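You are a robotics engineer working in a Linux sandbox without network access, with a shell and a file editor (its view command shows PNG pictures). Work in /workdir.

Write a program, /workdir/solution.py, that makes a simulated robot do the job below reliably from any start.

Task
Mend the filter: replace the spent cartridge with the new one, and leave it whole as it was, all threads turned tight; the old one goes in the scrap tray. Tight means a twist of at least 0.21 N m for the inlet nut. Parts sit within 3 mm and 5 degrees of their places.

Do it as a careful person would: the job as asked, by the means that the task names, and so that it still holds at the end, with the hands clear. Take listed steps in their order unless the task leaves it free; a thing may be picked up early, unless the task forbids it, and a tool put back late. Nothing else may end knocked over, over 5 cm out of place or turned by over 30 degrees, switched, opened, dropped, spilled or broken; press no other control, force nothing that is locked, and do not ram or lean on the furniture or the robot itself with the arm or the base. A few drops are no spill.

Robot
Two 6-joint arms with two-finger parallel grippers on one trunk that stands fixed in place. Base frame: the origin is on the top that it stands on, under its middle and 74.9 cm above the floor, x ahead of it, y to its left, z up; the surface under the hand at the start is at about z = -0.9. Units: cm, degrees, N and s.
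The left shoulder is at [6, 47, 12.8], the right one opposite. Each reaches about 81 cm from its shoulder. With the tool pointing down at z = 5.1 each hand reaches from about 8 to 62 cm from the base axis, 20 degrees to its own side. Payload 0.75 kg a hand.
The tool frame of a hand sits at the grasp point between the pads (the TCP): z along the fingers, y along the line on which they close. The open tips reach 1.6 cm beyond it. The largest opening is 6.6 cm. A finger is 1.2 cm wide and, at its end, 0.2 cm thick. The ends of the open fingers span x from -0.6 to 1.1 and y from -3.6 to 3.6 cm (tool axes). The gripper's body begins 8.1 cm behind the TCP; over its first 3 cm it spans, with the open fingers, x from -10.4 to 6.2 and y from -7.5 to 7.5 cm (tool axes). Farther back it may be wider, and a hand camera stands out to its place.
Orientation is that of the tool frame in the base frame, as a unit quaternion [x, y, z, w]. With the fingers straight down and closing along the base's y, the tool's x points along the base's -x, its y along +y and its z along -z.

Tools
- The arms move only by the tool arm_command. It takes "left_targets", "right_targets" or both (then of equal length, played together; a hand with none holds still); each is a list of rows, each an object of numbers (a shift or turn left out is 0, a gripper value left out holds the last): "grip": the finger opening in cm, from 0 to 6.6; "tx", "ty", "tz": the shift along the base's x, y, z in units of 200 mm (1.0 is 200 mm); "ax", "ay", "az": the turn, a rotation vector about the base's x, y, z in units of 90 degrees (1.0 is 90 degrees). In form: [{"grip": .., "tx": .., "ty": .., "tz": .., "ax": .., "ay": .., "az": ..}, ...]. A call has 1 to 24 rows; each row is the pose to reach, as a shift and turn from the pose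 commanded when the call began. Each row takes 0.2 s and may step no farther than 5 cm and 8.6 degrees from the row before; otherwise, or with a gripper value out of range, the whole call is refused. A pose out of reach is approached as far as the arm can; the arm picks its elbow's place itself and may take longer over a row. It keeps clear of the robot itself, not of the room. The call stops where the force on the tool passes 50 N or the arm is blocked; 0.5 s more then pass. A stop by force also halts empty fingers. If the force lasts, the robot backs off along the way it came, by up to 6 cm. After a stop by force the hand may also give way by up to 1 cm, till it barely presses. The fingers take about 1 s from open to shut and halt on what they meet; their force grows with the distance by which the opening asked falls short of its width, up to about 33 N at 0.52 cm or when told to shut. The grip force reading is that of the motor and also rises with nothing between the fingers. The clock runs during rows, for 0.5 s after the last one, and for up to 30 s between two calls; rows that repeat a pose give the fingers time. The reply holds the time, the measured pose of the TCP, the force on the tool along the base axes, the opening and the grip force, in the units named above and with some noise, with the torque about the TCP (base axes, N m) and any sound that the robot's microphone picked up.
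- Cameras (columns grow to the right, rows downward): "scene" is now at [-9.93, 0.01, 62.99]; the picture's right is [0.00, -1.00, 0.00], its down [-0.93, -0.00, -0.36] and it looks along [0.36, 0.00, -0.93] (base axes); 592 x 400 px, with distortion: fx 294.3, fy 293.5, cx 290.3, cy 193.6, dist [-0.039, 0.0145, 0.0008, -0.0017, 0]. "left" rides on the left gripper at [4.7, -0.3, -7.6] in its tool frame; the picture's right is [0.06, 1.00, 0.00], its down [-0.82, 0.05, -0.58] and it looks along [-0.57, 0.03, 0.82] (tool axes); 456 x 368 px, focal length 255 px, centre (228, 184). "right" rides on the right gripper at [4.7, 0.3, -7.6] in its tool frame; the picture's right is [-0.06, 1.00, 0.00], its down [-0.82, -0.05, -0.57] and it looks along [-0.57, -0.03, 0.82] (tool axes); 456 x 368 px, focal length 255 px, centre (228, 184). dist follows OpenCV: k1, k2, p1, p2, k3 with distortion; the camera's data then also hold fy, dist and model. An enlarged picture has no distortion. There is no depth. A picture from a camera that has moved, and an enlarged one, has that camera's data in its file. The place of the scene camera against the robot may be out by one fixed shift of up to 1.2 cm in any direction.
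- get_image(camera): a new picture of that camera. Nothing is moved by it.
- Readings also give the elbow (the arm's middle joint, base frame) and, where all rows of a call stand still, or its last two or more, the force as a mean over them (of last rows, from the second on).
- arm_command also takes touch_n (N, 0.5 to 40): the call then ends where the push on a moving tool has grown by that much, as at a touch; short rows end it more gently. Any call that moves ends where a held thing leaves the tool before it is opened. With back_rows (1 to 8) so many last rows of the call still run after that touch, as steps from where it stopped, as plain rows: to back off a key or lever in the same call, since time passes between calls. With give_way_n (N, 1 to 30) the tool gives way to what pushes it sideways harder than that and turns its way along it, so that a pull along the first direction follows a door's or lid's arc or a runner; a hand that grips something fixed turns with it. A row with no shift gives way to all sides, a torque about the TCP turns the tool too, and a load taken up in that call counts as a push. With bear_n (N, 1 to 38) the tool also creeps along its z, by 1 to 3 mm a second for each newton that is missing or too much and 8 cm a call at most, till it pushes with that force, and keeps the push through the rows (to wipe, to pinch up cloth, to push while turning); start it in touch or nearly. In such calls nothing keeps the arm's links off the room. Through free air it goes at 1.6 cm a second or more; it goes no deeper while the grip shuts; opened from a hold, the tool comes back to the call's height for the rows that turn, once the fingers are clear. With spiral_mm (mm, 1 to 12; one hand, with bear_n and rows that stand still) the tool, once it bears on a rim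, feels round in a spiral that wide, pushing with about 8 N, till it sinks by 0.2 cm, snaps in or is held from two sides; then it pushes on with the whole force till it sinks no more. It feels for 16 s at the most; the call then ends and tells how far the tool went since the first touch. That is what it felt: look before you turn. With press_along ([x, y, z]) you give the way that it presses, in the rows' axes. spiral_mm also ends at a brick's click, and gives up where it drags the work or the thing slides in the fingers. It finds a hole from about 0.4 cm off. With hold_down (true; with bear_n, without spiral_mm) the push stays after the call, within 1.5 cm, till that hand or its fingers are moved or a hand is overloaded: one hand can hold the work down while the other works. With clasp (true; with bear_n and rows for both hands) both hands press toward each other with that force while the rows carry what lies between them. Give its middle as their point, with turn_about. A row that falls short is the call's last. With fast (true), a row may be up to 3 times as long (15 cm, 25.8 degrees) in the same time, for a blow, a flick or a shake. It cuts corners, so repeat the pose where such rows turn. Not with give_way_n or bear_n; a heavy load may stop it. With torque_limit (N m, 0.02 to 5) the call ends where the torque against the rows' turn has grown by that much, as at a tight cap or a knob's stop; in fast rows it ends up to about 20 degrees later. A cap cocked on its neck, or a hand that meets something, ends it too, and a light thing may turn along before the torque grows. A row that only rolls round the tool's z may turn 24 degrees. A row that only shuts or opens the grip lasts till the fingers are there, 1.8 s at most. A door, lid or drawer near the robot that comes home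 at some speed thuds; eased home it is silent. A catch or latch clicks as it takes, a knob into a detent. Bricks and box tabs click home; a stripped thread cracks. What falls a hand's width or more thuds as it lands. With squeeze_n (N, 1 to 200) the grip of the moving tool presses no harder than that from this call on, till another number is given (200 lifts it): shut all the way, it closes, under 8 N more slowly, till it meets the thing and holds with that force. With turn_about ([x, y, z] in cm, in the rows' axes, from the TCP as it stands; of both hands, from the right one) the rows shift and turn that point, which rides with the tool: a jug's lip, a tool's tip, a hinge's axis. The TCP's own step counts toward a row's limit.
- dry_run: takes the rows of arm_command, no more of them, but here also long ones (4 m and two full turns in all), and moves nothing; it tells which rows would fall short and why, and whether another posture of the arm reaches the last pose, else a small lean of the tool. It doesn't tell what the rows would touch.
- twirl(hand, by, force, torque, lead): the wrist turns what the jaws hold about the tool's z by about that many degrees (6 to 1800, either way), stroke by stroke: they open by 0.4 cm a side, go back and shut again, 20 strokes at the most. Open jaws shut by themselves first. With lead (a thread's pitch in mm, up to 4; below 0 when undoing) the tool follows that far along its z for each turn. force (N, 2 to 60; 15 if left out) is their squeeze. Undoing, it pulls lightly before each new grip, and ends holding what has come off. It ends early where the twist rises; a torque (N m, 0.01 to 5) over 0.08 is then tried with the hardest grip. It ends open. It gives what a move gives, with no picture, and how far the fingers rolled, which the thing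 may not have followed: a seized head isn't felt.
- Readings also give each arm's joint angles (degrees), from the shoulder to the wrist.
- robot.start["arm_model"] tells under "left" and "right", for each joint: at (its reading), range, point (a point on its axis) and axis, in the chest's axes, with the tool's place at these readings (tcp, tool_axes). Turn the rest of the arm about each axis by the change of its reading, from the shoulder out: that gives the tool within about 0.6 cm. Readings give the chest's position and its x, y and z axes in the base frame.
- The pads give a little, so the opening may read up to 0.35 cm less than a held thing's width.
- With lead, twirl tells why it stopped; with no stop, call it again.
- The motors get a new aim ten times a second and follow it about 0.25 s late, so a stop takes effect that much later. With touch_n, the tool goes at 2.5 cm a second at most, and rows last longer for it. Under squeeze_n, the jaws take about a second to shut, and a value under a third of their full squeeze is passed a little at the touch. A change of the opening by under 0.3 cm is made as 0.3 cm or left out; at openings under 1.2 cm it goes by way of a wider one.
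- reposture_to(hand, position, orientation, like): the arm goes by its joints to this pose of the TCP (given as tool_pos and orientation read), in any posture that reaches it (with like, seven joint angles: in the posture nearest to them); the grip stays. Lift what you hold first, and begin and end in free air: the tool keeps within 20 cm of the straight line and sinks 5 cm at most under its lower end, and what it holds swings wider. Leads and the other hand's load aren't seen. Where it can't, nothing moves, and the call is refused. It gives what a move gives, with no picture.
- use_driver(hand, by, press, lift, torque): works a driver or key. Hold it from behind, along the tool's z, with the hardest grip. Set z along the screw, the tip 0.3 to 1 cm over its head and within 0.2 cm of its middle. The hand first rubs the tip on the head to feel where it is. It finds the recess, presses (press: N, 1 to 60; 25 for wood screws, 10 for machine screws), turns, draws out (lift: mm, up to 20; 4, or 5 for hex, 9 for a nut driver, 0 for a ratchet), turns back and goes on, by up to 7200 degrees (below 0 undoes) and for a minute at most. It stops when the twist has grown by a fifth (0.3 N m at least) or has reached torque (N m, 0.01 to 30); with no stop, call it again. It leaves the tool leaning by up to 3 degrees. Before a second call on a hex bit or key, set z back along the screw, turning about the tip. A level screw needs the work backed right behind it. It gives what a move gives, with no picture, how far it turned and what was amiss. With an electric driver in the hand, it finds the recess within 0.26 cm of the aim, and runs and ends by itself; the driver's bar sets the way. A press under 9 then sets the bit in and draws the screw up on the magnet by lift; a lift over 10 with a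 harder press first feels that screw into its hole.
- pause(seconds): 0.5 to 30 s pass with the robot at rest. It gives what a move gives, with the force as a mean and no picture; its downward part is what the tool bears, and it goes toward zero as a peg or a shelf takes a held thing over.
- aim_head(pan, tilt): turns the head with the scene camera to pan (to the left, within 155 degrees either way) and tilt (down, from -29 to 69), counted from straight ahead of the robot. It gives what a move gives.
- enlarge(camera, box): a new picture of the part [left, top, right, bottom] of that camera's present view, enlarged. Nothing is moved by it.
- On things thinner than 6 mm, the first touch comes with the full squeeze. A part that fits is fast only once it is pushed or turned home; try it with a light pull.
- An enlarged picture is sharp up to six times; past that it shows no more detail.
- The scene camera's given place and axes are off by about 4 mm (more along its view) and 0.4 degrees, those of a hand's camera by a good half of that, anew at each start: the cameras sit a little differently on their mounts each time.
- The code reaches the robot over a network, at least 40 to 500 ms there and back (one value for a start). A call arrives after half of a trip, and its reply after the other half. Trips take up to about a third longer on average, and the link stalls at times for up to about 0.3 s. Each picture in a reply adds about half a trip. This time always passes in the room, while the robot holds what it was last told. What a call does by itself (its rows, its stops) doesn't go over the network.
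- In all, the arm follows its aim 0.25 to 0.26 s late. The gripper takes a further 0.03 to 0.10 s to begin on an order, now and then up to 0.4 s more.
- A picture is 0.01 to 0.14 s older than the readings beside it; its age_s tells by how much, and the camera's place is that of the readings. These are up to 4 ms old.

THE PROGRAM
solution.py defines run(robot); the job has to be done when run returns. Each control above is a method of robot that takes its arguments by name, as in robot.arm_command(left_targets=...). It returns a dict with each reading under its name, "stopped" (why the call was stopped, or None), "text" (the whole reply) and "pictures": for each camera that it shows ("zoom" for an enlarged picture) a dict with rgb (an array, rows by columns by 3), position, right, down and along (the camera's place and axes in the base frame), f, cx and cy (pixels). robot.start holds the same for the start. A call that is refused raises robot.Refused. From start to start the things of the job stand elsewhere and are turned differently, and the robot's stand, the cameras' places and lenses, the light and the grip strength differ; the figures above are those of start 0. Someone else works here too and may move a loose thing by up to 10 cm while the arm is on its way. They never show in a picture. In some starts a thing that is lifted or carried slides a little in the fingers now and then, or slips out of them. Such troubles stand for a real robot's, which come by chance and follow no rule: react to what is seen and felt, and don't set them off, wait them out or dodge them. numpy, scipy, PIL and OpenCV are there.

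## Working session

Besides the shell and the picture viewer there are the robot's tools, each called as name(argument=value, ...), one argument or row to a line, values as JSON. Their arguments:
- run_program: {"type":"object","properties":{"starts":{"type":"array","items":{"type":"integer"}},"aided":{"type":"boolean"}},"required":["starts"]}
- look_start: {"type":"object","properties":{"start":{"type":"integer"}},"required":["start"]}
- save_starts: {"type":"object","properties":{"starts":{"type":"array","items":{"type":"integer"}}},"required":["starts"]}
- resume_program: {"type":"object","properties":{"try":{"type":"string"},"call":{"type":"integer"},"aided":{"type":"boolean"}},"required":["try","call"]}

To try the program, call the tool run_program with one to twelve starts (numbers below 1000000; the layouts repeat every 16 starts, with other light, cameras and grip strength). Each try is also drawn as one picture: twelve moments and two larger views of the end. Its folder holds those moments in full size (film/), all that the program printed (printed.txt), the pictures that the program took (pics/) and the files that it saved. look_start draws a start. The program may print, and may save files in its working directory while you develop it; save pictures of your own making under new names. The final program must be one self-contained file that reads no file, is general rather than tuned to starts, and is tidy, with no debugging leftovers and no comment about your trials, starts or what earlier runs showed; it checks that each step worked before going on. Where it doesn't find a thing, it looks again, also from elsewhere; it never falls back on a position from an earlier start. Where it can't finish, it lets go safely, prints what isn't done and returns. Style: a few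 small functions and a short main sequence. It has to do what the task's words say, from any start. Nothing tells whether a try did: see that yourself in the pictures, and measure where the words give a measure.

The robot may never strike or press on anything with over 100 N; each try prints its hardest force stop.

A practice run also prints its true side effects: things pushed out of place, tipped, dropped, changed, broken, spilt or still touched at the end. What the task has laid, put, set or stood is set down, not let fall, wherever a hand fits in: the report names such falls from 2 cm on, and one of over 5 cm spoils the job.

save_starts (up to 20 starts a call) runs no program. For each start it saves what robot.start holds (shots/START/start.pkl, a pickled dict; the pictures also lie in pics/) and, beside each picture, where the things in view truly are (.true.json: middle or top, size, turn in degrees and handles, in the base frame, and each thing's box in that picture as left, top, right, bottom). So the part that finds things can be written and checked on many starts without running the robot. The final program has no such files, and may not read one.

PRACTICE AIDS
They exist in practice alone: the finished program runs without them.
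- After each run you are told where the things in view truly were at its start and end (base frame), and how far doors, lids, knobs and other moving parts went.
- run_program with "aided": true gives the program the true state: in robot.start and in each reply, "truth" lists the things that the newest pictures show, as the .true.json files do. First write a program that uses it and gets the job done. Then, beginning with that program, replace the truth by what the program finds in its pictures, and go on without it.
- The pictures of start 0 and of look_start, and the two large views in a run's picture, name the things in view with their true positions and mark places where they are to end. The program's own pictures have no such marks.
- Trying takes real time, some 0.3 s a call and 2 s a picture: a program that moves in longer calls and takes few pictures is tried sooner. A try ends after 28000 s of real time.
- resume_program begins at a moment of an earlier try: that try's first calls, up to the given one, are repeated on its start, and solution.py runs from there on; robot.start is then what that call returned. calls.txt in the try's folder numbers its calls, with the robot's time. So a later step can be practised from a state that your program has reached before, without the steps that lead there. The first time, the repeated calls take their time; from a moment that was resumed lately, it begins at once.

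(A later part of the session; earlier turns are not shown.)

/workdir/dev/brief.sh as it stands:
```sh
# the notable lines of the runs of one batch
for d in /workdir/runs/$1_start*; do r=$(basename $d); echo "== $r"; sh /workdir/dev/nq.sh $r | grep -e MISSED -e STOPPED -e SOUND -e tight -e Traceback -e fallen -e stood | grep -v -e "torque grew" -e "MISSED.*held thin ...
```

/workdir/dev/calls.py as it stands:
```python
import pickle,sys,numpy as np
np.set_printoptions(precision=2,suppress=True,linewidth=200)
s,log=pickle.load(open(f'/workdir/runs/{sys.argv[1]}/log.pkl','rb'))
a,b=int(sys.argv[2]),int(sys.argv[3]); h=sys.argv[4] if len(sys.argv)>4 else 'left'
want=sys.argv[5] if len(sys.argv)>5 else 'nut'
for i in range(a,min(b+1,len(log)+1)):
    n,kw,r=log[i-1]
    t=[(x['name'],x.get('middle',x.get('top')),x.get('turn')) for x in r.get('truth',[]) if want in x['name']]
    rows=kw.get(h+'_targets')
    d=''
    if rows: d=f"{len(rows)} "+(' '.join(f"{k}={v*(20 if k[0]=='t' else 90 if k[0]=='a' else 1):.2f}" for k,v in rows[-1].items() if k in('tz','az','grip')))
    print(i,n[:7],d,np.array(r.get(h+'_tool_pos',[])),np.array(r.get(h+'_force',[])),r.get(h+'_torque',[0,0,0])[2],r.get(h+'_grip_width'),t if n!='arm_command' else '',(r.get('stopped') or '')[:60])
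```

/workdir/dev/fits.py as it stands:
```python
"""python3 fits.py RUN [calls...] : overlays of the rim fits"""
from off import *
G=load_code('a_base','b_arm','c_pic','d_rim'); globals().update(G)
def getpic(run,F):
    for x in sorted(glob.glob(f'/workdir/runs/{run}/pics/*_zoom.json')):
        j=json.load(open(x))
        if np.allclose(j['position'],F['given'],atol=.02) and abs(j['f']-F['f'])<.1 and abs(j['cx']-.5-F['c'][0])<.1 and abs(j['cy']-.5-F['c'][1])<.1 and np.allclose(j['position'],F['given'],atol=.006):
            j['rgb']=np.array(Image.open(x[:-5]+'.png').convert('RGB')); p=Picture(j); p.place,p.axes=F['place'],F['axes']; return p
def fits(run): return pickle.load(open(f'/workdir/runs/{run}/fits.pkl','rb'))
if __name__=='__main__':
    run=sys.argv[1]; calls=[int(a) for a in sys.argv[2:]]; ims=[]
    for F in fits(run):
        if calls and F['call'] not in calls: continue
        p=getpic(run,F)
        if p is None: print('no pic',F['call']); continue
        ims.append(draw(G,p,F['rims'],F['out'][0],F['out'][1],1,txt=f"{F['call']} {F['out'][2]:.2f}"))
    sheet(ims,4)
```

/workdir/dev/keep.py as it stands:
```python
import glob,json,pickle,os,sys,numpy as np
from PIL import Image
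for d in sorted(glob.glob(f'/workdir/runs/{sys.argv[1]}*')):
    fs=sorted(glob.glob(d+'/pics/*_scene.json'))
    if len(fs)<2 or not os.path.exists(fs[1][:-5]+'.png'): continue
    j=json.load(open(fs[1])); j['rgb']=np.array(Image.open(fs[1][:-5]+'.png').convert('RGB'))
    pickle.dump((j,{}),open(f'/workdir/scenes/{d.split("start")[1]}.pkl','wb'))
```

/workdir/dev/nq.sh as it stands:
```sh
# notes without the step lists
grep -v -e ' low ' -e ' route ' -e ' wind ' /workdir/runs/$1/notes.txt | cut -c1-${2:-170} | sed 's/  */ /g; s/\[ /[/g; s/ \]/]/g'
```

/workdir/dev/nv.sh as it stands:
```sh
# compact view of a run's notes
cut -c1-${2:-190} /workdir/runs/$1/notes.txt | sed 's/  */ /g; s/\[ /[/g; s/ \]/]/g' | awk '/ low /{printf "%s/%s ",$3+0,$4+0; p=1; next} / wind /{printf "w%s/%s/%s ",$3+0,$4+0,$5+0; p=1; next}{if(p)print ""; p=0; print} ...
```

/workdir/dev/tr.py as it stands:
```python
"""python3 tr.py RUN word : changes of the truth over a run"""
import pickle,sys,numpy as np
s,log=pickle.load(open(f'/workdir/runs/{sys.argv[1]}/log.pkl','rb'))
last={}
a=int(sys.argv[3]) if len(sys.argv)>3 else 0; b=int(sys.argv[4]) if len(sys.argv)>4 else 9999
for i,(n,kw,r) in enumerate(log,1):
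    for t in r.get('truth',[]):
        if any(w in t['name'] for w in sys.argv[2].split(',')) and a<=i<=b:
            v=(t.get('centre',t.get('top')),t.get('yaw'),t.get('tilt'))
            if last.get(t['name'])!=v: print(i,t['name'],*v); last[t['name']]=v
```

run_program(
  starts=[111,112,113,120,121,124,125,126,136,137,140,142],
  aided=true,
)

```text
start 111: the program ran to its end; ended at 934 s after 573 calls; force stops 0; side effects: none; picture: runs/041_start111/film.png
truly, at the start (base frame, cm): new cartridge middle [24.9, 11.4, 1.3], turned 72.0 degrees; filter housing middle [14.9, 10.0, 8.0], turned -101.0 degrees; inlet nut middle [14.9, 10.0, 13.7], turned -101.0 degrees; scrap top [5.3, -23.8, -0.1], turned -101.0 degrees; leaflet middle [42.1, -2.1, 12.4], turned -114.0 degrees; scrap tray middle [5.3, -23.8, 1.2], turned -101.0 degrees
truly, at the end (base frame, cm): new cartridge middle [15.0, 10.0, 6.2], turned -2.0 degrees; filter housing middle [14.9, 10.1, 8.0], turned -101.0 degrees; inlet nut middle [14.9, 10.0, 13.7], turned -76.0 degrees; spent cartridge middle [5.0, -24.0, 1.7], turned -119.0 degrees; scrap top [5.4, -23.4, -0.1], turned -101.0 degrees; scrap tray middle [5.4, -23.4, 1.2], turned -101.0 degrees
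The filter is mended.

start 112: the program ran to its end; ended at 943 s after 572 calls; force stops 0; side effects: none; picture: runs/041_start112/film.png
truly, at the start (base frame, cm): new cartridge middle [9.6, -3.0, 0.9], turned 155.0 degrees; filter housing middle [9.9, 11.0, 7.5], turned -100.0 degrees; inlet nut middle [9.9, 11.0, 13.3], turned -94.0 degrees; scrap top [1.1, -23.0, -0.5], turned -100.0 degrees; leaflet middle [32.3, -2.2, 13.2], turned -84.0 degrees
truly, at the end (base frame, cm): filter housing middle [10.0, 11.1, 7.5], turned -100.0 degrees; inlet nut middle [9.9, 11.0, 13.2], turned 57.0 degrees; spent cartridge middle [1.2, -23.1, 1.3], turned -129.0 degrees; scrap top [1.1, -23.0, -0.5], turned -100.0 degrees
The filter is mended.

start 113: the program ran to its end; ended at 1026 s after 514 calls; force stops 0; side effects: none; picture: runs/041_start113/film.png
truly, at the start (base frame, cm): new cartridge middle [8.6, -9.6, 1.2], turned -152.0 degrees; filter housing middle [17.4, 9.0, 7.8], turned -94.0 degrees; inlet nut middle [17.4, 9.0, 13.7], turned 126.0 degrees; scrap top [12.1, -25.8, -0.2], turned -94.0 degrees; leaflet middle [44.8, 6.5, 13.4], turned -114.0 degrees; scrap tray middle [12.1, -25.8, 1.1], turned -94.0 degrees
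truly, at the end (base frame, cm): filter housing middle [17.3, 8.9, 7.8], turned -94.0 degrees; inlet nut middle [17.4, 9.0, 13.4], turned -160.0 degrees; spent cartridge middle [11.6, -25.0, 1.6], turned -141.0 degrees; scrap top [12.1, -25.8, -0.2], turned -94.0 degrees; scrap tray middle [12.1, -25.8, 1.1], turned -94.0 degrees
The filter is mended.

start 120: the program ran to its end; ended at 1587 s after 988 calls; force stops 0; side effects: none; picture: runs/041_start120/film.png
truly, at the start (base frame, cm): new cartridge middle [17.5, 6.9, 1.8], turned -60.0 degrees; filter housing middle [13.8, -11.4, 8.8], turned 100.0 degrees; inlet nut middle [13.8, -11.4, 14.8], turned 40.0 degrees; scrap top [10.4, 23.6, 0.4], turned 100.0 degrees; scrap tray middle [10.4, 23.6, 1.7], turned 100.0 degrees
truly, at the end (base frame, cm): filter housing middle [13.8, -11.3, 8.8], turned 101.0 degrees; inlet nut middle [13.6, -10.3, 15.3], turned -31.0 degrees; spent cartridge middle [10.4, 22.6, 2.2], turned 154.0 degrees; scrap top [10.4, 23.6, 0.4], turned 100.0 degrees; scrap tray middle [10.4, 23.6, 1.7], turned 100.0 degrees
Stopped, as the inlet nut is not where it was. Not done: inlet nut fitted to the filter

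start 121: the program ran to its end; ended at 983 s after 638 calls; force stops 0; side effects: none; picture: runs/041_start121/film.png
truly, at the start (base frame, cm): new cartridge middle [5.6, -9.0, 0.9], turned -131.0 degrees; filter housing middle [8.6, 4.4, 7.5], turned -93.0 degrees; inlet nut middle [8.6, 4.4, 13.3], turned 14.0 degrees; scrap top [1.7, -23.3, -0.5], turned -102.0 degrees; leaflet middle [24.5, -1.5, 11.6], turned -100.0 degrees; scrap tray middle [1.7, -23.3, 0.7], turned -102.0 degrees
truly, at the end (base frame, cm): filter housing middle [8.6, 4.4, 7.5], turned -91.0 degrees; inlet nut middle [8.6, 4.4, 13.2], turned -65.0 degrees; spent cartridge middle [1.8, -22.6, 1.3], turned -33.0 degrees; scrap top [1.6, -23.2, -0.5], turned -102.0 degrees
The filter is mended.

start 124: the program ran to its end; ended at 1402 s after 860 calls; force stops 0; side effects: none; picture: runs/041_start124/film.png
truly, at the start (base frame, cm): new cartridge middle [-4.9, -14.2, 0.9], turned 50.0 degrees; filter housing middle [5.1, 9.0, 7.7], turned -93.0 degrees; inlet nut middle [5.1, 9.0, 13.5], turned -93.0 degrees; scrap top [0.4, -25.8, -0.5], turned -93.0 degrees; leaflet middle [24.5, 9.2, 12.8], turned -102.0 degrees; scrap tray middle [0.4, -25.8, 0.8], turned -93.0 degrees
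truly, at the end (base frame, cm): filter housing middle [5.2, 9.0, 7.7], turned -98.0 degrees; inlet nut middle [5.1, 9.0, 13.5], turned -114.0 degrees; spent cartridge middle [0.6, -25.8, 1.3], turned -33.0 degrees; scrap top [0.4, -25.8, -0.5], turned -93.0 degrees; leaflet middle [24.5, 9.2, 12.8], turned -102.0 degrees
The filter is mended.

start 125: the program ran to its end; ended at 846 s after 524 calls; force stops 0; side effects: none; picture: runs/041_start125/film.png
truly, at the start (base frame, cm): new cartridge middle [21.3, -5.0, 1.2], turned -69.0 degrees; filter housing middle [13.2, 5.4, 7.8], turned -102.0 degrees; inlet nut middle [13.2, 5.4, 13.5], turned -5.0 degrees; scrap top [2.9, -28.1, -0.1], turned -102.0 degrees; leaflet middle [45.1, -2.5, 12.3], turned -102.0 degrees; scrap tray middle [2.9, -28.1, 1.2], turned -102.0 degrees
truly, at the end (base frame, cm): filter housing middle [13.2, 5.4, 7.8], turned -100.0 degrees; inlet nut middle [13.2, 5.4, 13.5], turned -13.0 degrees; spent cartridge middle [3.0, -28.1, 1.6], turned -84.0 degrees; scrap top [2.9, -28.1, -0.1], turned -102.0 degrees; scrap tray middle [2.9, -28.1, 1.2], turned -102.0 degrees
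The filter is mended.

start 126: the program ran to its end; ended at 1093 s after 680 calls; force stops 0; side effects: none; picture: runs/041_start126/film.png
truly, at the start (base frame, cm): new cartridge middle [18.6, 11.9, 1.0], turned 135.0 degrees; filter housing middle [12.1, -9.1, 7.7], turned 102.0 degrees; inlet nut middle [12.1, -9.1, 13.6], turned 7.0 degrees; scrap top [8.0, 25.8, -0.4], turned 102.0 degrees; scrap tray middle [8.0, 25.8, 1.0], turned 102.0 degrees
truly, at the end (base frame, cm): filter housing middle [12.2, -9.0, 7.7], turned 161.0 degrees; inlet nut middle [12.1, -9.1, 13.5], turned 176.0 degrees; spent cartridge middle [7.2, 24.9, 1.4], turned 54.0 degrees; scrap top [8.0, 25.8, -0.4], turned 102.0 degrees; scrap tray middle [8.0, 25.8, 1.0], turned 102.0 degrees
The filter is mended.

start 136: the program ran to its end; ended at 1032 s after 570 calls; force stops 0; side effects: none; picture: runs/041_start136/film.png
truly, at the start (base frame, cm): new cartridge middle [17.5, 6.9, 1.8], turned -60.0 degrees; filter housing middle [13.8, -11.4, 8.8], turned 100.0 degrees; inlet nut middle [13.8, -11.4, 14.8], turned 40.0 degrees; scrap top [10.4, 23.6, 0.4], turned 100.0 degrees; scrap tray middle [10.4, 23.6, 1.7], turned 100.0 degrees
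truly, at the end (base frame, cm): filter housing middle [13.8, -11.4, 8.8], turned -149.0 degrees; inlet nut middle [13.8, -11.4, 14.7], turned -81.0 degrees; spent cartridge middle [11.4, 23.9, 2.2], turned 47.0 degrees; scrap top [10.4, 23.5, 0.4], turned 100.0 degrees; scrap tray middle [10.4, 23.5, 1.7], turned 100.0 degrees
The filter is mended.

start 137: the program ran to its end; ended at 1014 s after 664 calls; force stops 0; side effects: none; picture: runs/041_start137/film.png
truly, at the start (base frame, cm): new cartridge middle [5.6, -9.0, 0.9], turned -131.0 degrees; filter housing middle [8.6, 4.4, 7.5], turned -93.0 degrees; inlet nut middle [8.6, 4.4, 13.3], turned 14.0 degrees; scrap top [1.7, -23.3, -0.5], turned -102.0 degrees; leaflet middle [24.5, -1.5, 11.6], turned -100.0 degrees
truly, at the end (base frame, cm): filter housing middle [8.6, 4.5, 7.5], turned -91.0 degrees; inlet nut middle [8.6, 4.4, 13.2], turned -58.0 degrees; spent cartridge middle [1.4, -22.4, 1.3], turned -33.0 degrees; scrap top [1.7, -23.3, -0.5], turned -102.0 degrees
The filter is mended.

start 140: the program ran to its end; ended at 1641 s after 894 calls; force stops 0; side effects: none; picture: runs/041_start140/film.png
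truly, at the start (base frame, cm): new cartridge middle [-4.9, -14.2, 0.9], turned 50.0 degrees; filter housing middle [5.1, 9.0, 7.7], turned -93.0 degrees; inlet nut middle [5.1, 9.0, 13.5], turned -93.0 degrees; scrap top [0.4, -25.8, -0.5], turned -93.0 degrees; leaflet middle [24.5, 9.2, 12.8], turned -102.0 degrees; scrap tray middle [0.4, -25.8, 0.8], turned -93.0 degrees
truly, at the end (base frame, cm): filter housing middle [5.2, 9.0, 7.7], turned -93.0 degrees; inlet nut middle [5.1, 9.0, 13.5], turned -106.0 degrees; spent cartridge middle [0.8, -25.4, 1.3], turned -125.0 degrees; scrap top [0.4, -25.8, -0.5], turned -93.0 degrees; leaflet middle [24.5, 9.2, 12.8], turned -102.0 degrees
The filter is mended.

start 142: the program ran to its end; ended at 1198 s after 597 calls; force stops 0; side effects: none; picture: runs/041_start142/film.png
truly, at the start (base frame, cm): new cartridge middle [18.6, 11.9, 1.0], turned 135.0 degrees; filter housing middle [12.1, -9.1, 7.7], turned 102.0 degrees; inlet nut middle [12.1, -9.1, 13.6], turned 7.0 degrees; scrap top [8.0, 25.8, -0.4], turned 102.0 degrees; scrap tray middle [8.0, 25.8, 1.0], turned 102.0 degrees
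truly, at the end (base frame, cm): filter housing middle [12.1, -9.2, 7.7], turned -129.0 degrees; inlet nut middle [12.1, -9.1, 13.5], turned 157.0 degrees; spent cartridge middle [7.3, 25.1, 1.4], turned 55.0 degrees; scrap top [7.9, 25.6, -0.4], turned 102.0 degrees; scrap tray middle [7.9, 25.6, 1.0], turned 102.0 degrees
The filter is mended.
```

```bash
cd /workdir/dev; python3 keep.py 041; sh brief.sh 041
```

```text
== 041_start111
[564] tight [0.39 0.51]
== 041_start112
[563] tight [0.56]
== 041_start113
[505] tight [0.27 0.27 0.11 0.28 0.29 0.47]
== 041_start120
[455] MISSED the inlet nut is not where it was
[474] fallen inlet nut [20.34 -14. 1.57] [18.57 -13.71 1.78] [-0.17 0.98 0.06] 0.43
[476] fallen inlet nut [20.34 -14. 1.57] [17.88 -13.69 1.23] [-0.97 0.16 0.16] 0.42
[478] fallen inlet nut [20.34 -14. 1.57] [18.74 -16.6 2.3] [-0.11 -0.99 -0.01] 0.38
[480] fallen inlet nut [20.34 -14. 1.57] [18.63 -16.27 1.87] [-0.09 -1. 0.02] 0.38
[482] fallen inlet nut [20.34 -14. 1.57] [20.33 -16.48 1.81] [0.58 -0.81 0.07] 0.36
[484] fallen inlet nut [20.34 -14. 1.57] [19.87 -15.77 1.19] [0.27 -0.95 0.15] 0.41
[486] fallen inlet nut [20.34 -14. 1.57] [20.84 -14.35 1.8] [-0.15 -0.05 0.99] 0.39
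[488] fallen inlet nut [20.34 -14. 1.57] [23.01 -14.21 1.49] [-0.27 0.96 0.02] 0.37
[490] fallen inlet nut [20.34 -14. 1.57] [18.45 -13.94 1.77] [-0.19 0.98 0.1] 0.40
[492] fallen inlet nut [20.34 -14. 1.57] [16.17 -11.87 2.4] [0.02 -0.03 1.] 0.47
[494] fallen inlet nut [20.34 -14. 1.57] [18.92 -13.82 0.93] [0.8 -0.6 0.06] 0.37
[496] fallen inlet nut [20.34 -14. 1.57] [16.91 -12.75 2.68] [-0.06 -0.2 0.98] 0.55
[510] MISSED the inlet nut is not where it was
[533] fallen inlet nut [20.34 -14.03 1.57] [18.56 -13.96 1.98] [-0.12 0.99 0.09] 0.45
[535] fallen inlet nut [20.34 -14.03 1.57] [20.95 -13.76 2.55] [1. 0.03 -0.07] 0.42
[537] fallen inlet nut [20.34 -14.03 1.57] [18.54 -13.07 1.57] [-0.12 0.99 0.07] 0.41
[540] fallen inlet nut [20.34 -14.03 1.57] [17.64 -17.03 -0.67] [0. -0.24 -0.97] 0.38
[542] fallen inlet nut [20.34 -14.03 1.57] [17.04 -13.66 0.06] [0.03 -0.05 -1.] 0.45
[544] fallen inlet nut [20.34 -14.03 1.57] [21.14 -15.53 1.73] [0.99 -0.08 -0.08] 0.36
[546] fallen inlet nut [20.34 -14.03 1.57] [19.59 -16.15 1.92] [0.51 -0.86 -0.01] 0.35
[548] fallen inlet nut [20.34 -14.03 1.57] [18.05 -12.7 0.76] [-0.48 0.88 -0.06] 0.36
[550] fallen inlet nut [20.34 -14.03 1.57] [18.95 -12.31 0.77] [0.01 0.04 -1.] 0.49
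[552] fallen inlet nut [20.34 -14.03 1.57] [19.98 -15.72 1.03] [0.88 -0.47 0.11] 0.36
[554] fallen inlet nut [20.34 -14.03 1.57] [18.55 -13.93 1.84] [-0.3 0.94 0.15] 0.47
[556] fallen inlet nut [20.34 -14.03 1.57] [19.29 -15.76 1.36] [0.45 -0.89 0.02] 0.40
[570] MISSED the inlet nut is not where it was
[593] fallen inlet nut [20.34 -14.09 1.57] [18.42 -13.89 1.96] [-0.12 0.99 0.08] 0.47
[595] fallen inlet nut [20.34 -14.09 1.57] [19.15 -14.5 2.71] [-0.49 0.84 0.22] 0.38
[597] fallen inlet nut [20.34 -14.09 1.57] [19.73 -16.26 1.99] [0.03 -0.98 0.18] 0.31
[599] fallen inlet nut [20.34 -14.09 1.57] [17.6 -11.18 1.85] [-0.98 0.16 0.1] 0.47
[601] fallen inlet nut [20.34 -14.09 1.57] [18.36 -17.15 -0.18] [0.03 -0.19 -0.98] 0.41
[603] fallen inlet nut [20.34 -14.09 1.57] [19.92 -15.77 1.35] [0.79 -0.61 -0.01] 0.35
[605] fallen inlet nut [20.34 -14.09 1.57] [19.54 -16.53 2.21] [0.63 -0.75 0.19] 0.38
[607] fallen inlet nut [20.34 -14.09 1.57] [18.63 -13.27 1.54] [-0.52 0.85 0.08] 0.31
[609] fallen inlet nut [20.34 -14.09 1.57] [17.93 -14.1 0.74] [-0.04 0.03 -1.] 0.47
[611] fallen inlet nut [20.34 -14.09 1.57] [19.56 -17.08 2.15] [0.14 0.04 0.99] 0.48
[613] fallen inlet nut [20.34 -14.09 1.57] [18.41 -13.45 1.9] [0.06 0.99 0.1] 0.40
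[615] fallen inlet nut [20.34 -14.09 1.57] [21.08 -16.46 2.28] [0.35 -0.94 0.] 0.39
[629] MISSED the inlet nut is not where it was
[652] fallen inlet nut [20.38 -14.17 1.57] [18.71 -13.75 1.79] [-0.04 0.99 0.1] 0.44
[654] fallen inlet nut [20.38 -14.17 1.57] [18.48 -16.97 -0.49] [-0.02 -0.06 -1.] 0.44
[656] fallen inlet nut [20.38 -14.17 1.57] [20.43 -14.71 0.75] [0.98 -0.04 -0.2] 0.40
[658] fallen inlet nut [20.38 -14.17 1.57] [18.15 -13.32 1.68] [-0.36 0.93 0.11] 0.41
[660] fallen inlet nut [20.38 -14.17 1.57] [18.08 -12.61 0.97] [-0.45 0.89 0.08] 0.40
[662] fallen inlet nut [20.38 -14.17 1.57] [18.53 -13.67 1.62] [-0.31 0.94 0.1] 0.48
[664] fallen inlet nut [20.38 -14.17 1.57] [19.52 -16.7 2.4] [0.6 -0.8 -0.1] 0.36
[666] fallen inlet nut [20.38 -14.17 1.57] [18.12 -13.06 0.23] [-0.23 0.97 0.01] 0.47
[668] fallen inlet nut [20.38 -14.17 1.57] [20.4 -16.82 2.36] [-0.05 -0.04 1.] 0.34
[670] fallen inlet nut [20.38 -14.17 1.57] [17.63 -14.65 1.07] [-0.21 0.98 -0.03] 0.35
[672] fallen inlet nut [20.38 -14.17 1.57] [20.45 -16.18 1.73] [0.19 -0.98 0.08] 0.40
[674] fallen inlet nut [20.38 -14.17 1.57] [19.38 -17.11 -0.17] [0.03 -0.04 -1.] 0.50
[688] MISSED the inlet nut is not where it was
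[711] fallen inlet nut [20.41 -14.17 1.57] [19.51 -15.85 1.8] [0.29 -0.95 -0.12] 0.37
[713] fallen inlet nut [20.41 -14.17 1.57] [20.37 -14.84 0.98] [0.99 0.1 -0.03] 0.42
[715] fallen inlet nut [20.41 -14.17 1.57] [19.93 -17.23 0.22] [0.03 -0.05 -1.] 0.55
[717] fallen inlet nut [20.41 -14.17 1.57] [18.56 -13.06 1.51] [-0.13 0.99 0.07] 0.43
[719] fallen inlet nut [20.41 -14.17 1.57] [17.88 -14.46 2.81] [-0.25 0.96 0.14] 0.44
[721] fallen inlet nut [20.41 -14.17 1.57] [17.97 -14.2 1.4] [-1. -0.04 0.08] 0.44
[723] fallen inlet nut [20.41 -14.17 1.57] [20.85 -14.44 2.5] [0.99 -0.1 -0.08] 0.45
[725] fallen inlet nut [20.41 -14.17 1.57] [18.91 -12.85 1.29] [-0.42 0.9 0.1] 0.34
[727] fallen inlet nut [20.41 -14.17 1.57] [17.94 -14. 1.66] [-0.97 0.21 0.16] 0.41
[729] fallen inlet nut [20.41 -14.17 1.57] [18.6 -14.12 2.08] [-0.31 0.94 0.15] 0.50
[731] fallen inlet nut [20.41 -14.17 1.57] [18.32 -16.23 0.3] [-0.01 0.24 -0.97] 0.45
[733] fallen inlet nut [20.41 -14.17 1.57] [18.21 -14.65 1.82] [-0.79 0.61 0.03] 0.39
[747] MISSED the inlet nut is not where it was
[770] fallen inlet nut [20.36 -14.25 1.57] [18.72 -13.83 2.] [-0.12 0.99 0.08] 0.45
[772] fallen inlet nut [20.36 -14.25 1.57] [18.48 -11.96 1.01] [0.13 0.23 -0.96] 0.50
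[774] fallen inlet nut [20.36 -14.25 1.57] [18.61 -14.59 2.48] [-0.99 -0.09 0.11] 0.47
[776] fallen inlet nut [20.36 -14.25 1.57] [18.21 -12.6 0.98] [-0.43 0.9 0.08] 0.38
[778] fallen inlet nut [20.36 -14.25 1.57] [17.96 -12.87 0.84] [-0.51 0.86 0.01] 0.39
[780] fallen inlet nut [20.36 -14.25 1.57] [18.88 -14.25 2.77] [-0.36 0.92 0.14] 0.46
[782] fallen inlet nut [20.36 -14.25 1.57] [19.65 -15.78 1.49] [0.54 -0.84 -0.] 0.39
[784] fallen inlet nut [20.36 -14.25 1.57] [17.92 -13.67 1.39] [-0.7 0.71 0.03] 0.36
[786] fallen inlet nut [20.36 -14.25 1.57] [17.13 -14.79 0.82] [-0.77 0.64 -0.04] 0.40
[788] fallen inlet nut [20.36 -14.25 1.57] [17.72 -13.85 2.16] [-0.54 0.81 0.21] 0.39
[790] fallen inlet nut [20.36 -14.25 1.57] [16.52 -11.87 2.1] [-0.05 -0.03 1.] 0.41
[792] fallen inlet nut [20.36 -14.25 1.57] [18.64 -14.15 2.16] [-0.23 0.94 0.26] 0.50
[805] MISSED the inlet nut is not where it was
[828] fallen inlet nut [20.33 -14.08 1.57] [18.4 -13.65 1.67] [-0.24 0.97 0.06] 0.47
[830] fallen inlet nut [20.33 -14.08 1.57] [23.08 -14.51 0.5] [0.12 0.07 -0.99] 0.39
[832] fallen inlet nut [20.33 -14.08 1.57] [18.21 -13.52 1.99] [-0.17 0.98 0.09] 0.44
[834] fallen inlet nut [20.33 -14.08 1.57] [18.45 -13.23 0.84] [-0.24 0.97 0.03] 0.47
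[836] fallen inlet nut [20.33 -14.08 1.57] [17.76 -14.08 0.99] [-1. -0.01 0.06] 0.47
[838] fallen inlet nut [20.33 -14.08 1.57] [18.85 -16.19 1.71] [-0.16 -0.99 -0.01] 0.39
[841] fallen inlet nut [20.33 -14.08 1.57] [17.78 -11.98 1.8] [-0.99 -0.14 -0.02] 0.40
[843] fallen inlet nut [20.33 -14.08 1.57] [17.99 -13.85 2.47] [-0.28 0.96 0.1] 0.40
[845] fallen inlet nut [20.33 -14.08 1.57] [19.61 -12.26 0.76] [0.25 0.97 -0.03] 0.40
[847] fallen inlet nut [20.33 -14.08 1.57] [18.48 -14.31 1.9] [-0.7 0.71 0.05] 0.44
[849] fallen inlet nut [20.33 -14.08 1.57] [18.65 -13.95 1.92] [-0.32 0.94 0.14] 0.40
[851] fallen inlet nut [20.33 -14.08 1.57] [19.5 -16.56 3.29] [0.12 -0.03 0.99] 0.53
[865] MISSED the inlet nut is not where it was
[888] fallen inlet nut [20.41 -14.06 1.57] [18.23 -13.46 1.13] [-0.25 0.97 0.06] 0.46
[890] fallen inlet nut [20.41 -14.06 1.57] [18.58 -14.66 2.39] [-0.99 -0.04 0.11] 0.46
[892] fallen inlet nut [20.41 -14.06 1.57] [18.58 -14.32 2.4] [-0.99 -0.02 0.13] 0.46
[894] fallen inlet nut [20.41 -14.06 1.57] [20.11 -16.6 2.24] [0. -0.98 0.22] 0.34
[896] fallen inlet nut [20.41 -14.06 1.57] [18.2 -16.9 2.33] [-0.13 -0.99 -0.02] 0.37
[898] fallen inlet nut [20.41 -14.06 1.57] [18.52 -13.82 1.91] [-0.2 0.98 0.06] 0.45
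[900] fallen inlet nut [20.41 -14.06 1.57] [18.23 -12.77 0.98] [-0.42 0.91 0.02] 0.40
[902] fallen inlet nut [20.41 -14.06 1.57] [18.79 -16.96 -0.46] [-0.01 -0.05 -1.] 0.49
[904] fallen inlet nut [20.41 -14.06 1.57] [20.59 -14.88 1.24] [1. 0.01 -0.01] 0.40
[906] fallen inlet nut [20.41 -14.06 1.57] [18.58 -13.13 1.34] [-0.28 0.96 0.01] 0.39
[908] fallen inlet nut [20.41 -14.06 1.57] [18.94 -14.64 3.07] [-0.32 0.93 0.17] 0.35
[910] fallen inlet nut [20.41 -14.06 1.57] [17.91 -14.01 1.76] [-0.75 0.66 0.1] 0.42
[924] MISSED the inlet nut is not where it was
[947] fallen inlet nut [20.4 -14.06 1.57] [18.35 -13.33 0.9] [-0.25 0.97 0.04] 0.45
[949] fallen inlet nut [20.4 -14.06 1.57] [19.06 -16.14 2.02] [0.09 -0.98 -0.2] 0.38
[952] fallen inlet nut [20.4 -14.06 1.57] [19.8 -17.24 -0.21] [0.05 -0.17 -0.98] 0.53
[954] fallen inlet nut [20.4 -14.06 1.57] [17.93 -12.92 1.83] [-1. 0. -0.] 0.41
[956] fallen inlet nut [20.4 -14.06 1.57] [18.75 -13.31 1.26] [-0.49 0.87 -0.02] 0.35
[958] fallen inlet nut [20.4 -14.06 1.57] [18.6 -13.2 1.69] [-0.43 0.9 0.09] 0.39
[960] fallen inlet nut [20.4 -14.06 1.57] [16.91 -11.03 1.4] [-0.97 -0.09 0.21] 0.43
[962] fallen inlet nut [20.4 -14.06 1.57] [18.06 -13.09 1.45] [-0.41 0.91 0.1] 0.41
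[964] fallen inlet nut [20.4 -14.06 1.57] [20.33 -13.32 1.82] [0.98 -0.17 -0.14] 0.47
[966] fallen inlet nut [20.4 -14.06 1.57] [18.56 -13.97 1.84] [-0.3 0.94 0.15] 0.47
[968] fallen inlet nut [20.4 -14.06 1.57] [20.53 -17.08 2.67] [0.22 0.09 0.97] 0.38
[970] fallen inlet nut [20.4 -14.06 1.57] [19.28 -12.33 0.17] [-0.01 0.05 -1.] 0.44
[984] MISSED the inlet nut is not where it was
== 041_start121
[629] tight [0.38 0.45]
== 041_start124
[851] tight [0.12 0.22 0.34 0.43 0.5]
== 041_start125
[515] tight [0.22 0.12 0.26 0.34 0.43 0.52]
== 041_start126
[671] tight [0.51]
== 041_start136
[561] tight [0.42 0.35 0.35 0.26 0.21 0.07 0.14 0.3 0.33 0.41 0.46]
== 041_start137
[481] STOPPED  7 (left hand): the held thing left the tool
[655] tight [0.34 0.26 0.23 0.13 0.27 0.32 0.32 0.39 0.52]
== 041_start140
[619] MISSED the inlet nut is not where it was
[885] tight [0.39 0.48]
== 041_start142
[381] MISSED the housing is not where it was
[588] tight [0.53]
```

```bash
cd /workdir/dev; sed -i 's/ -e fallen -e stood/ -e stood/; s/| cut -c1-130; done/| cut -c1-130 | head -8; done/' brief.sh; sh nv.sh 041_start120 | sed -n '/^\[41[0-9]\]/,/^\[47[0-9]\]/p' | cut -c1-220 | grep -v "spot [hps]"; python3 tr.py 041_start120 nut 420 470 | head -30; python3 fits.py 041_start120 $(seq 425 456) 510
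```

```text
420 inlet nut [2.9, -23.7, 1.2] -159.0 0
438 inlet nut [3.0, -23.6, 4.4] -159.0 0
440 inlet nut [3.0, -23.8, 6.3] -159.0 0
441 inlet nut [10.9, -16.8, 16.1] -52.0 1
442 inlet nut [12.6, -15.4, 18.1] -28.0 2
444 inlet nut [13.7, -11.4, 16.9] -28.0 2
446 inlet nut [13.5, -11.3, 16.8] -28.0 2
447 inlet nut [13.5, -11.4, 16.4] -28.0 2
448 inlet nut [13.5, -11.5, 16.1] -28.0 2
449 inlet nut [13.5, -11.4, 15.8] -28.0 2
450 inlet nut [13.5, -11.4, 15.7] -28.0 2
453 inlet nut [13.6, -10.3, 15.3] -31.0 29
```

View /workdir/pics/m.png

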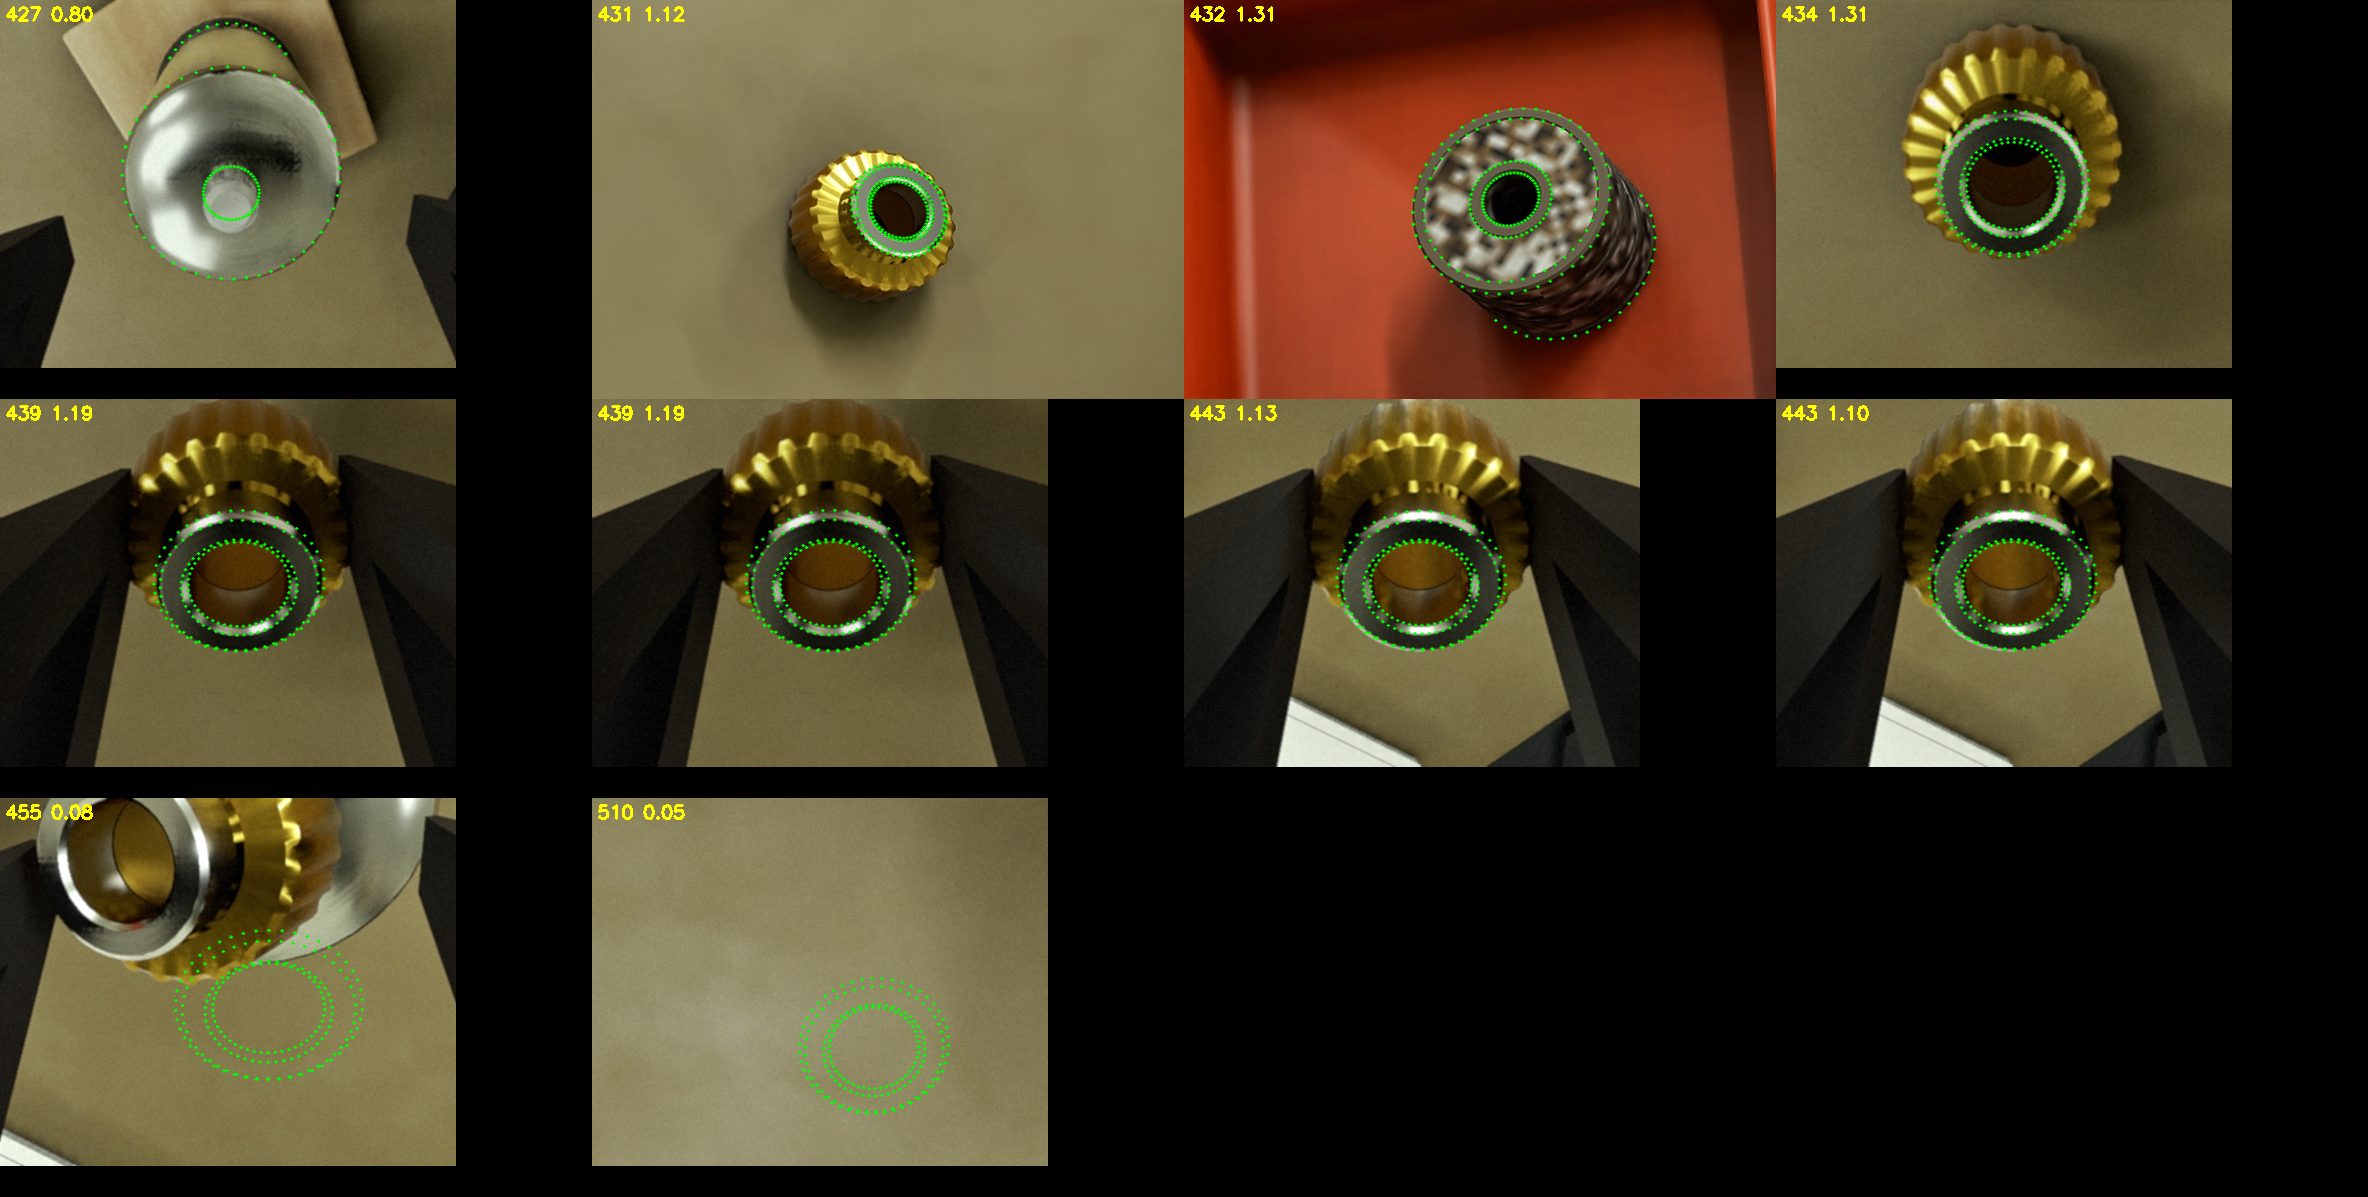

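```bash
cd /workdir/dev; cat > rng.sh <<'E'
# sh rng.sh RUN a b : notes between two calls
awk -v a=$2 -v b=$3 '{n=substr($1,2)+0} n>=a&&n<=b' /workdir/runs/$1/notes.txt | cut -c1-200 | sed 's/  */ /g; s/\[ /[/g; s/ \]/]/g' | awk '/ low /{printf "%s/%s ",$3+0,$4+0; p=1; next} / wind /{printf "w%s/%s/%s ",$3+0,$4+0,$5+0; p=1; next}{if(p)print ""; p=0; print}'
E
sh rng.sh 041_start120 419 470 | grep -v "spot [hps]"; python3 calls.py 041_start120 441 453 right; grep -A1 calibrate ../runs/041_start120/notes.txt | head -2; grep " look " ../runs/041_start120/notes.txt | head -20 | sed 's/  */ /g'; for r in ../runs/039* ../runs/04*; do echo -n "$(basename $r) "; grep "thread inlet" $r/notes.txt | sed 's/  */ /g; s/thread inlet nut//' | tr '\n' ' '; grep -A12 "thread inlet" $r/notes.txt | grep -m1 " look " | sed 's/  */ /g; s/look inlet nut \[[^]]*\]//'; done
```

```text
3.1/0.03 2.8/0.07 3/0.18 13.7/0.47 
[423] thread housing [-0.06 -0.01 -9.73 0.5 0.23 -0.22] -0.38
[427] look housing [14.68 -11.5 13.51] [0.02 -0. -0.08] 0.80
[427] seated housing [-0.03 -0.02 -0.01]
[431] spot inlet nut 1.20 [3.74 -24.11 2.45] [-0.11 -0.23 -0.1] 1.12
[432] plan inlet nut [6.68 0.01] right [3.85 -23.89 2.1 0. 0. 0.] [14.7 -11.48 15.7 0. 0. 0.] True
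[432] route [-3.61 3.73 -3.69] [12.27 -7.13 11.73] 2.95 1.60 2.95
[434] look inlet nut [3.86 -23.87 2.56] [0.01 0.02 0.] 1.31
[437] grasp inlet nut [0.04 0.06 0.03 -0. 0.25 -0.17] 2.93 3.16
[439] in hand inlet nut [0.03 0.03 -0.07] [-1.09 -0.39 0.02] 1.19 [1.2] 2.93
[440] sweep -150.00 150.00 13.21 12.49
[443] in hand inlet nut [-0.01 0.02 -0.05] [-0.27 -1.52 0.03] 1.13 [1.07] 2.92
2.5/0.09 2.9/0.01 3.1/0.05 3.1/-0.01 11.7/0.28 
[451] thread inlet nut [-0.14 0.06 -1.22 0.29 -0.06 0.16] -0.42
[455] look inlet nut [14.26 -12.15 16.66] [-0.3 -0.73 -0.49] 0.08
[455] MISSED the inlet nut is not where it was
[466] spot inlet nut 1.20 [13.33 -11.37 17.78] [-1.23 0.05 0.63] 0.24
[467] spot inlet nut 11 [13.9 -5.71 -0.17] [-0.66 5.7 -2.71] 0.57
[468] spot inlet nut 2.50 [20.43 -16.6 1.41] [0.53 -2.26 -1.13] 0.27
[469] spot inlet nut 2.50 [-16.99 -44.67 1.56] [-1.64 1.68 -0.98] 0.17
[470] spot inlet nut 2.50 [13.75 23.19 -0.17] [-0.87 -0.14 -2.71] 0.25
441 arm_com 24 tz=9.44 az=108.11 [ 11.45 -17.88  16.93] [-1.8 -6.4 -3.7] -0.04 2.92  
442 arm_com 7 tz=2.09 az=23.48 [ 13.15 -16.44  18.93] [-2.  -7.1 -4.4] -0.07 2.92  
443 enlarge  [] [] 0 None [('inlet nut', None, None)] 
444 arm_com 8 tz=-1.68 az=-0.01 [ 14.29 -12.53  17.72] [-0.6  1.7  4.2] 0.03 2.92  
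445 arm_com 5 tz=0.07 az=0.20 [ 14.22 -12.53  17.71] [0.8 0.1 2.7] -0.01 2.92  
446 arm_com 3 tz=-0.23 az=0.06 [ 14.07 -12.43  17.61] [0.2 0.8 2.5] -0.02 2.92  
447 arm_com 3 tz=-0.30 az=-0.01 [ 14.06 -12.53  17.24] [-0.7  0.7  2.9] 0.04 2.92  
448 arm_com 3 tz=-0.30 az=-0.01 [ 14.06 -12.53  16.97] [-0.7  0.3  3.1] 0.01 2.92  
449 arm_com 3 tz=-0.30 az=-0.01 [ 14.06 -12.51  16.62] [-0.4  1.3  3.1] -0.02 2.92  
450 arm_com 3 tz=-0.30 az=-0.01 [ 14.07 -12.45  16.6 ] [ 0.2  2.2 11.7] -0.04 2.92  
451 arm_com 1 tz=0.28 az=0.01 [ 14.08 -12.44  16.6 ] [-1.2 -0.7  7.2] -0.06 2.92  
452 arm_com 1 tz=0.00 az=0.00 [ 14.08 -12.44  16.6 ] [-1.5 -0.7  5.2] -0.01 2.92  
453 arm_com 1 grip=4.56 [ 14.1  -12.44  16.52] [-0.9 -1.8  0.7] -0.04 4.52  
[38] calibrate right [  0.35   0.    -0.18  -0.93  -2.72  -0.36  -0.07   0.    -0.03   0.05  -0.07  -0.05  14.7  -11.48  16.15   1.05] 
    [1.41 0.23 1.26 0.77 0.02 1.82 0.28 0.96 0.31 0.94 0.63 1.85]
[47] look inlet nut [ 14.69 -11.52 16.13] [-0.02 -0.03 -0.02] 1.16
[58] look inlet nut [ 14.7 -11.47 16.29] [-0.01 0.03 0.13] 1.23
[71] look inlet nut [ 14.7 -11.5 16.41] [-0.04 -0.09 0.1 ] 1.25
[82] look inlet nut [ 14.7 -11.48 16.52] [ 0.02 -0.06 0.1 ] 1.28
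[95] look inlet nut [ 14.72 -11.47 16.64] [ 0.01 -0.01 0.04] 1.24
[107] look inlet nut [ 14.69 -11.47 16.77] [-0.03 -0.03 0.03] 1.26
[119] look inlet nut [ 14.7 -11.48 16.9 ] [-0.04 -0.02 0.08] 1.26
[143] look inlet nut [ 3.85 -23.89 2.55] [-0.02 0.04 0.02] 1.31
[150] look housing [ 14.72 -11.43 13.29] [ 0.02 0.05 -0.23] 0.84
[167] look housing [ 12.15 -29.84 9.08] [ 0.09 0.1 -0.31] 1.37
[175] look pile of rings [ 14.69 -11.53 12.78] [-0.01 -0.05 -0.06] 1.19
[192] look pile of rings [ 28.14 -36.01 4.03] [ 0.03 0. -0.01] 1.53
[228] look spent cartridge [ 14.67 -11.08 8.87] [ 0.04 0.02 -0.03] 0.58
[255] look spent cartridge [10.93 22.87 4.2 ] [-0.1 -0. -0.1] 1.20
[265] look new cartridge [18.38 6.78 3.58] [ 0.13 0.09 -0.15] 1.29
[324] look new cartridge [ 14.68 -11.43 8.66] [-0. 0.03 -0. ] 0.92
[333] look pile of rings [ 28.14 -36. 4.05] [-0. 0.02 0.01] 1.53
[370] look pile of rings [ 14.76 -11.45 12.75] [ 0. -0.01 -0.08] 1.26
[378] look housing [ 12.14 -29.86 9.11] [-0. -0.02 0.04] 1.37
[427] look housing [ 14.68 -11.5 13.51] [ 0.02 -0. -0.08] 0.80
039_start34 [458]  [-0.01 -0.03 -1.35 0.07 -0.52 0.38] -0.55 [466]  [-0.06 -0.06 0.06] 1.11
039_start86 [443]  [ 0.02 -0.02 -1.54 0.12 -0.02 0.08] -0.74 [451]  [-0.02 0.01 0.08] 1.27
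039_start93 [440]  [ 0.01 0.08 -1.57 0.08 -0.06 -0.11] -0.77 [448]  [ 0.03 -0.05 0.13] 1.21
039_start95 [490]  [ 0.06 -0.01 -1.23 0.18 -0.37 -0.04] -0.43 [494]  [-0.1 0.04 -0.1 ] 1.11
039_start96 [483]  [-0.03 0.06 -1.44 -0.13 -0.18 -0.02] -0.64 [491]  [ 0.04 -0.06 -0. ] 1.19
039_start97 [452]  [ 0.21 0.11 -1.45 -0.17 -0.11 0.49] -0.65 [460]  [-0. -0.02 -0.03] 1.20
040_start100 [541]  [ 0.03 0.05 -1.4 0.22 0.12 -0.19] -0.60 [549]  [ 0.06 -0.07 -0.02] 1.18
040_start101 [428]  [-0.01 -0.05 -1.42 0.27 0.19 -0. ] -0.62 [432]  [ 0.02 0.03 -0.09] 1.31
040_start102 [535]  [-0.01 0.02 -1.45 0.07 -0.12 0.21] -0.65 [539]  [ 0.02 -0.02 -0.06] 1.19
040_start103 [461]  [-0.05 0.06 -1.26 0.27 0.07 0.07] -0.46 [469]  [ 0.07 -0.01 0.03] 1.25
040_start104 [444]  [-0.01 0. -1.45 0.14 0.14 -0.35] -0.65 [448]  [0.05 0.03 0.03] 1.13
040_start105 [567]  [ 0.02 -0.05 -1.42 -0.37 -0.18 -0.05] -0.62 [574]  [-0.02 -0.04 -0.05] 1.15
040_start106 [451]  [ 0. -0.02 -1. 0.18 -0.16 0.5 ] -0.20 [459]  [-0.03 -0.05 -0.23] 1.20
040_start107 [611]  [ 0.03 0.06 -1.29 -0.11 0.14 0.2 ] -0.49 [619]  [ 0.07 -0.09 0.02] 1.28
040_start108 [816]  [-0.03 0.01 -1.23 -0.03 0.03 -0. ] -0.43 [822]  [ 0.04 -0.03 0.05] 1.22
040_start110 [1023]  [ 0.02 -0.03 -1.33 -0.19 -0.2 -0.24] -0.53 [1029]  [ 0.07 -0.03 0. ] 1.22
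040_start98 [463]  [-0.07 -0.03 -1.38 0.27 0.04 -0.13] -0.58 [471]  [-0. -0.05 0.1 ] 1.19
040_start99 [447]  [-0.02 0.01 -1.32 0. 0.15 0.16] -0.52 [455]  [ 0.02 -0.01 -0.06] 1.25
041_start111 [472]  [-0.03 -0.02 -1.24 -0.04 -0.13 -0.13] -0.44 [480]  [ 0.02 -0.01 -0. ] 1.29
041_start112 [460]  [ 0.03 0.12 -1.53 0.12 0.29 0.32] -0.72 [468]  [ 0.08 -0.1 0.04] 1.18
041_start113 [419]  [-0.03 -0.03 -1.6 0.04 0.22 0.01] -0.80 [427]  [-0.01 -0.03 -0.02] 1.26
041_start120 [451]  [-0.14 0.06 -1.22 0.29 -0.06 0.16] -0.42 [455]  [-0.3 -0.73 -0.49] 0.08
041_start121 [501]  [-0.04 -0.01 -1.43 0.22 0.31 0.19] -0.63 [508]  [-0.02 -0.05 -0.01] 1.16
041_start124 [643]  [-0.03 0.03 -0.97 0.3 -0.12 0.26] -0.17 [650]  [ 0.01 0.12 -0.13] 1.18
041_start125 [426]  [ 0.01 -0.01 -1.48 0.1 -0.03 0.28] -0.68 [434]  [-0.03 -0.04 0.04] 1.21
041_start126 [550]  [ 0.07 -0.01 -1.38 -0.06 0.07 0.34] -0.58 [558]  [ 0.02 -0.03 0.01] 1.25
041_start136 [448]  [-0.03 -0.02 -1.44 -0.15 0.07 -0.16] -0.64 [456]  [0.03 0.03 0.1 ] 1.23
041_start137 [513]  [-0.04 -0. -1.46 0.16 -0.34 0.31] -0.66 [517]  [ 0.08 0.02 -0.07] 1.22
041_start140 [649]  [-0.05 -0.03 -1.16 -0.13 -0.09 -0.2 ] -0.36 [656]  [-0.01 0.04 -0.04] 1.25
041_start142 [477]  [-0.07 0.02 -1.42 0.08 0.42 -0.16] -0.62 [485]  [0.08 0.03 0.09] 1.11
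```

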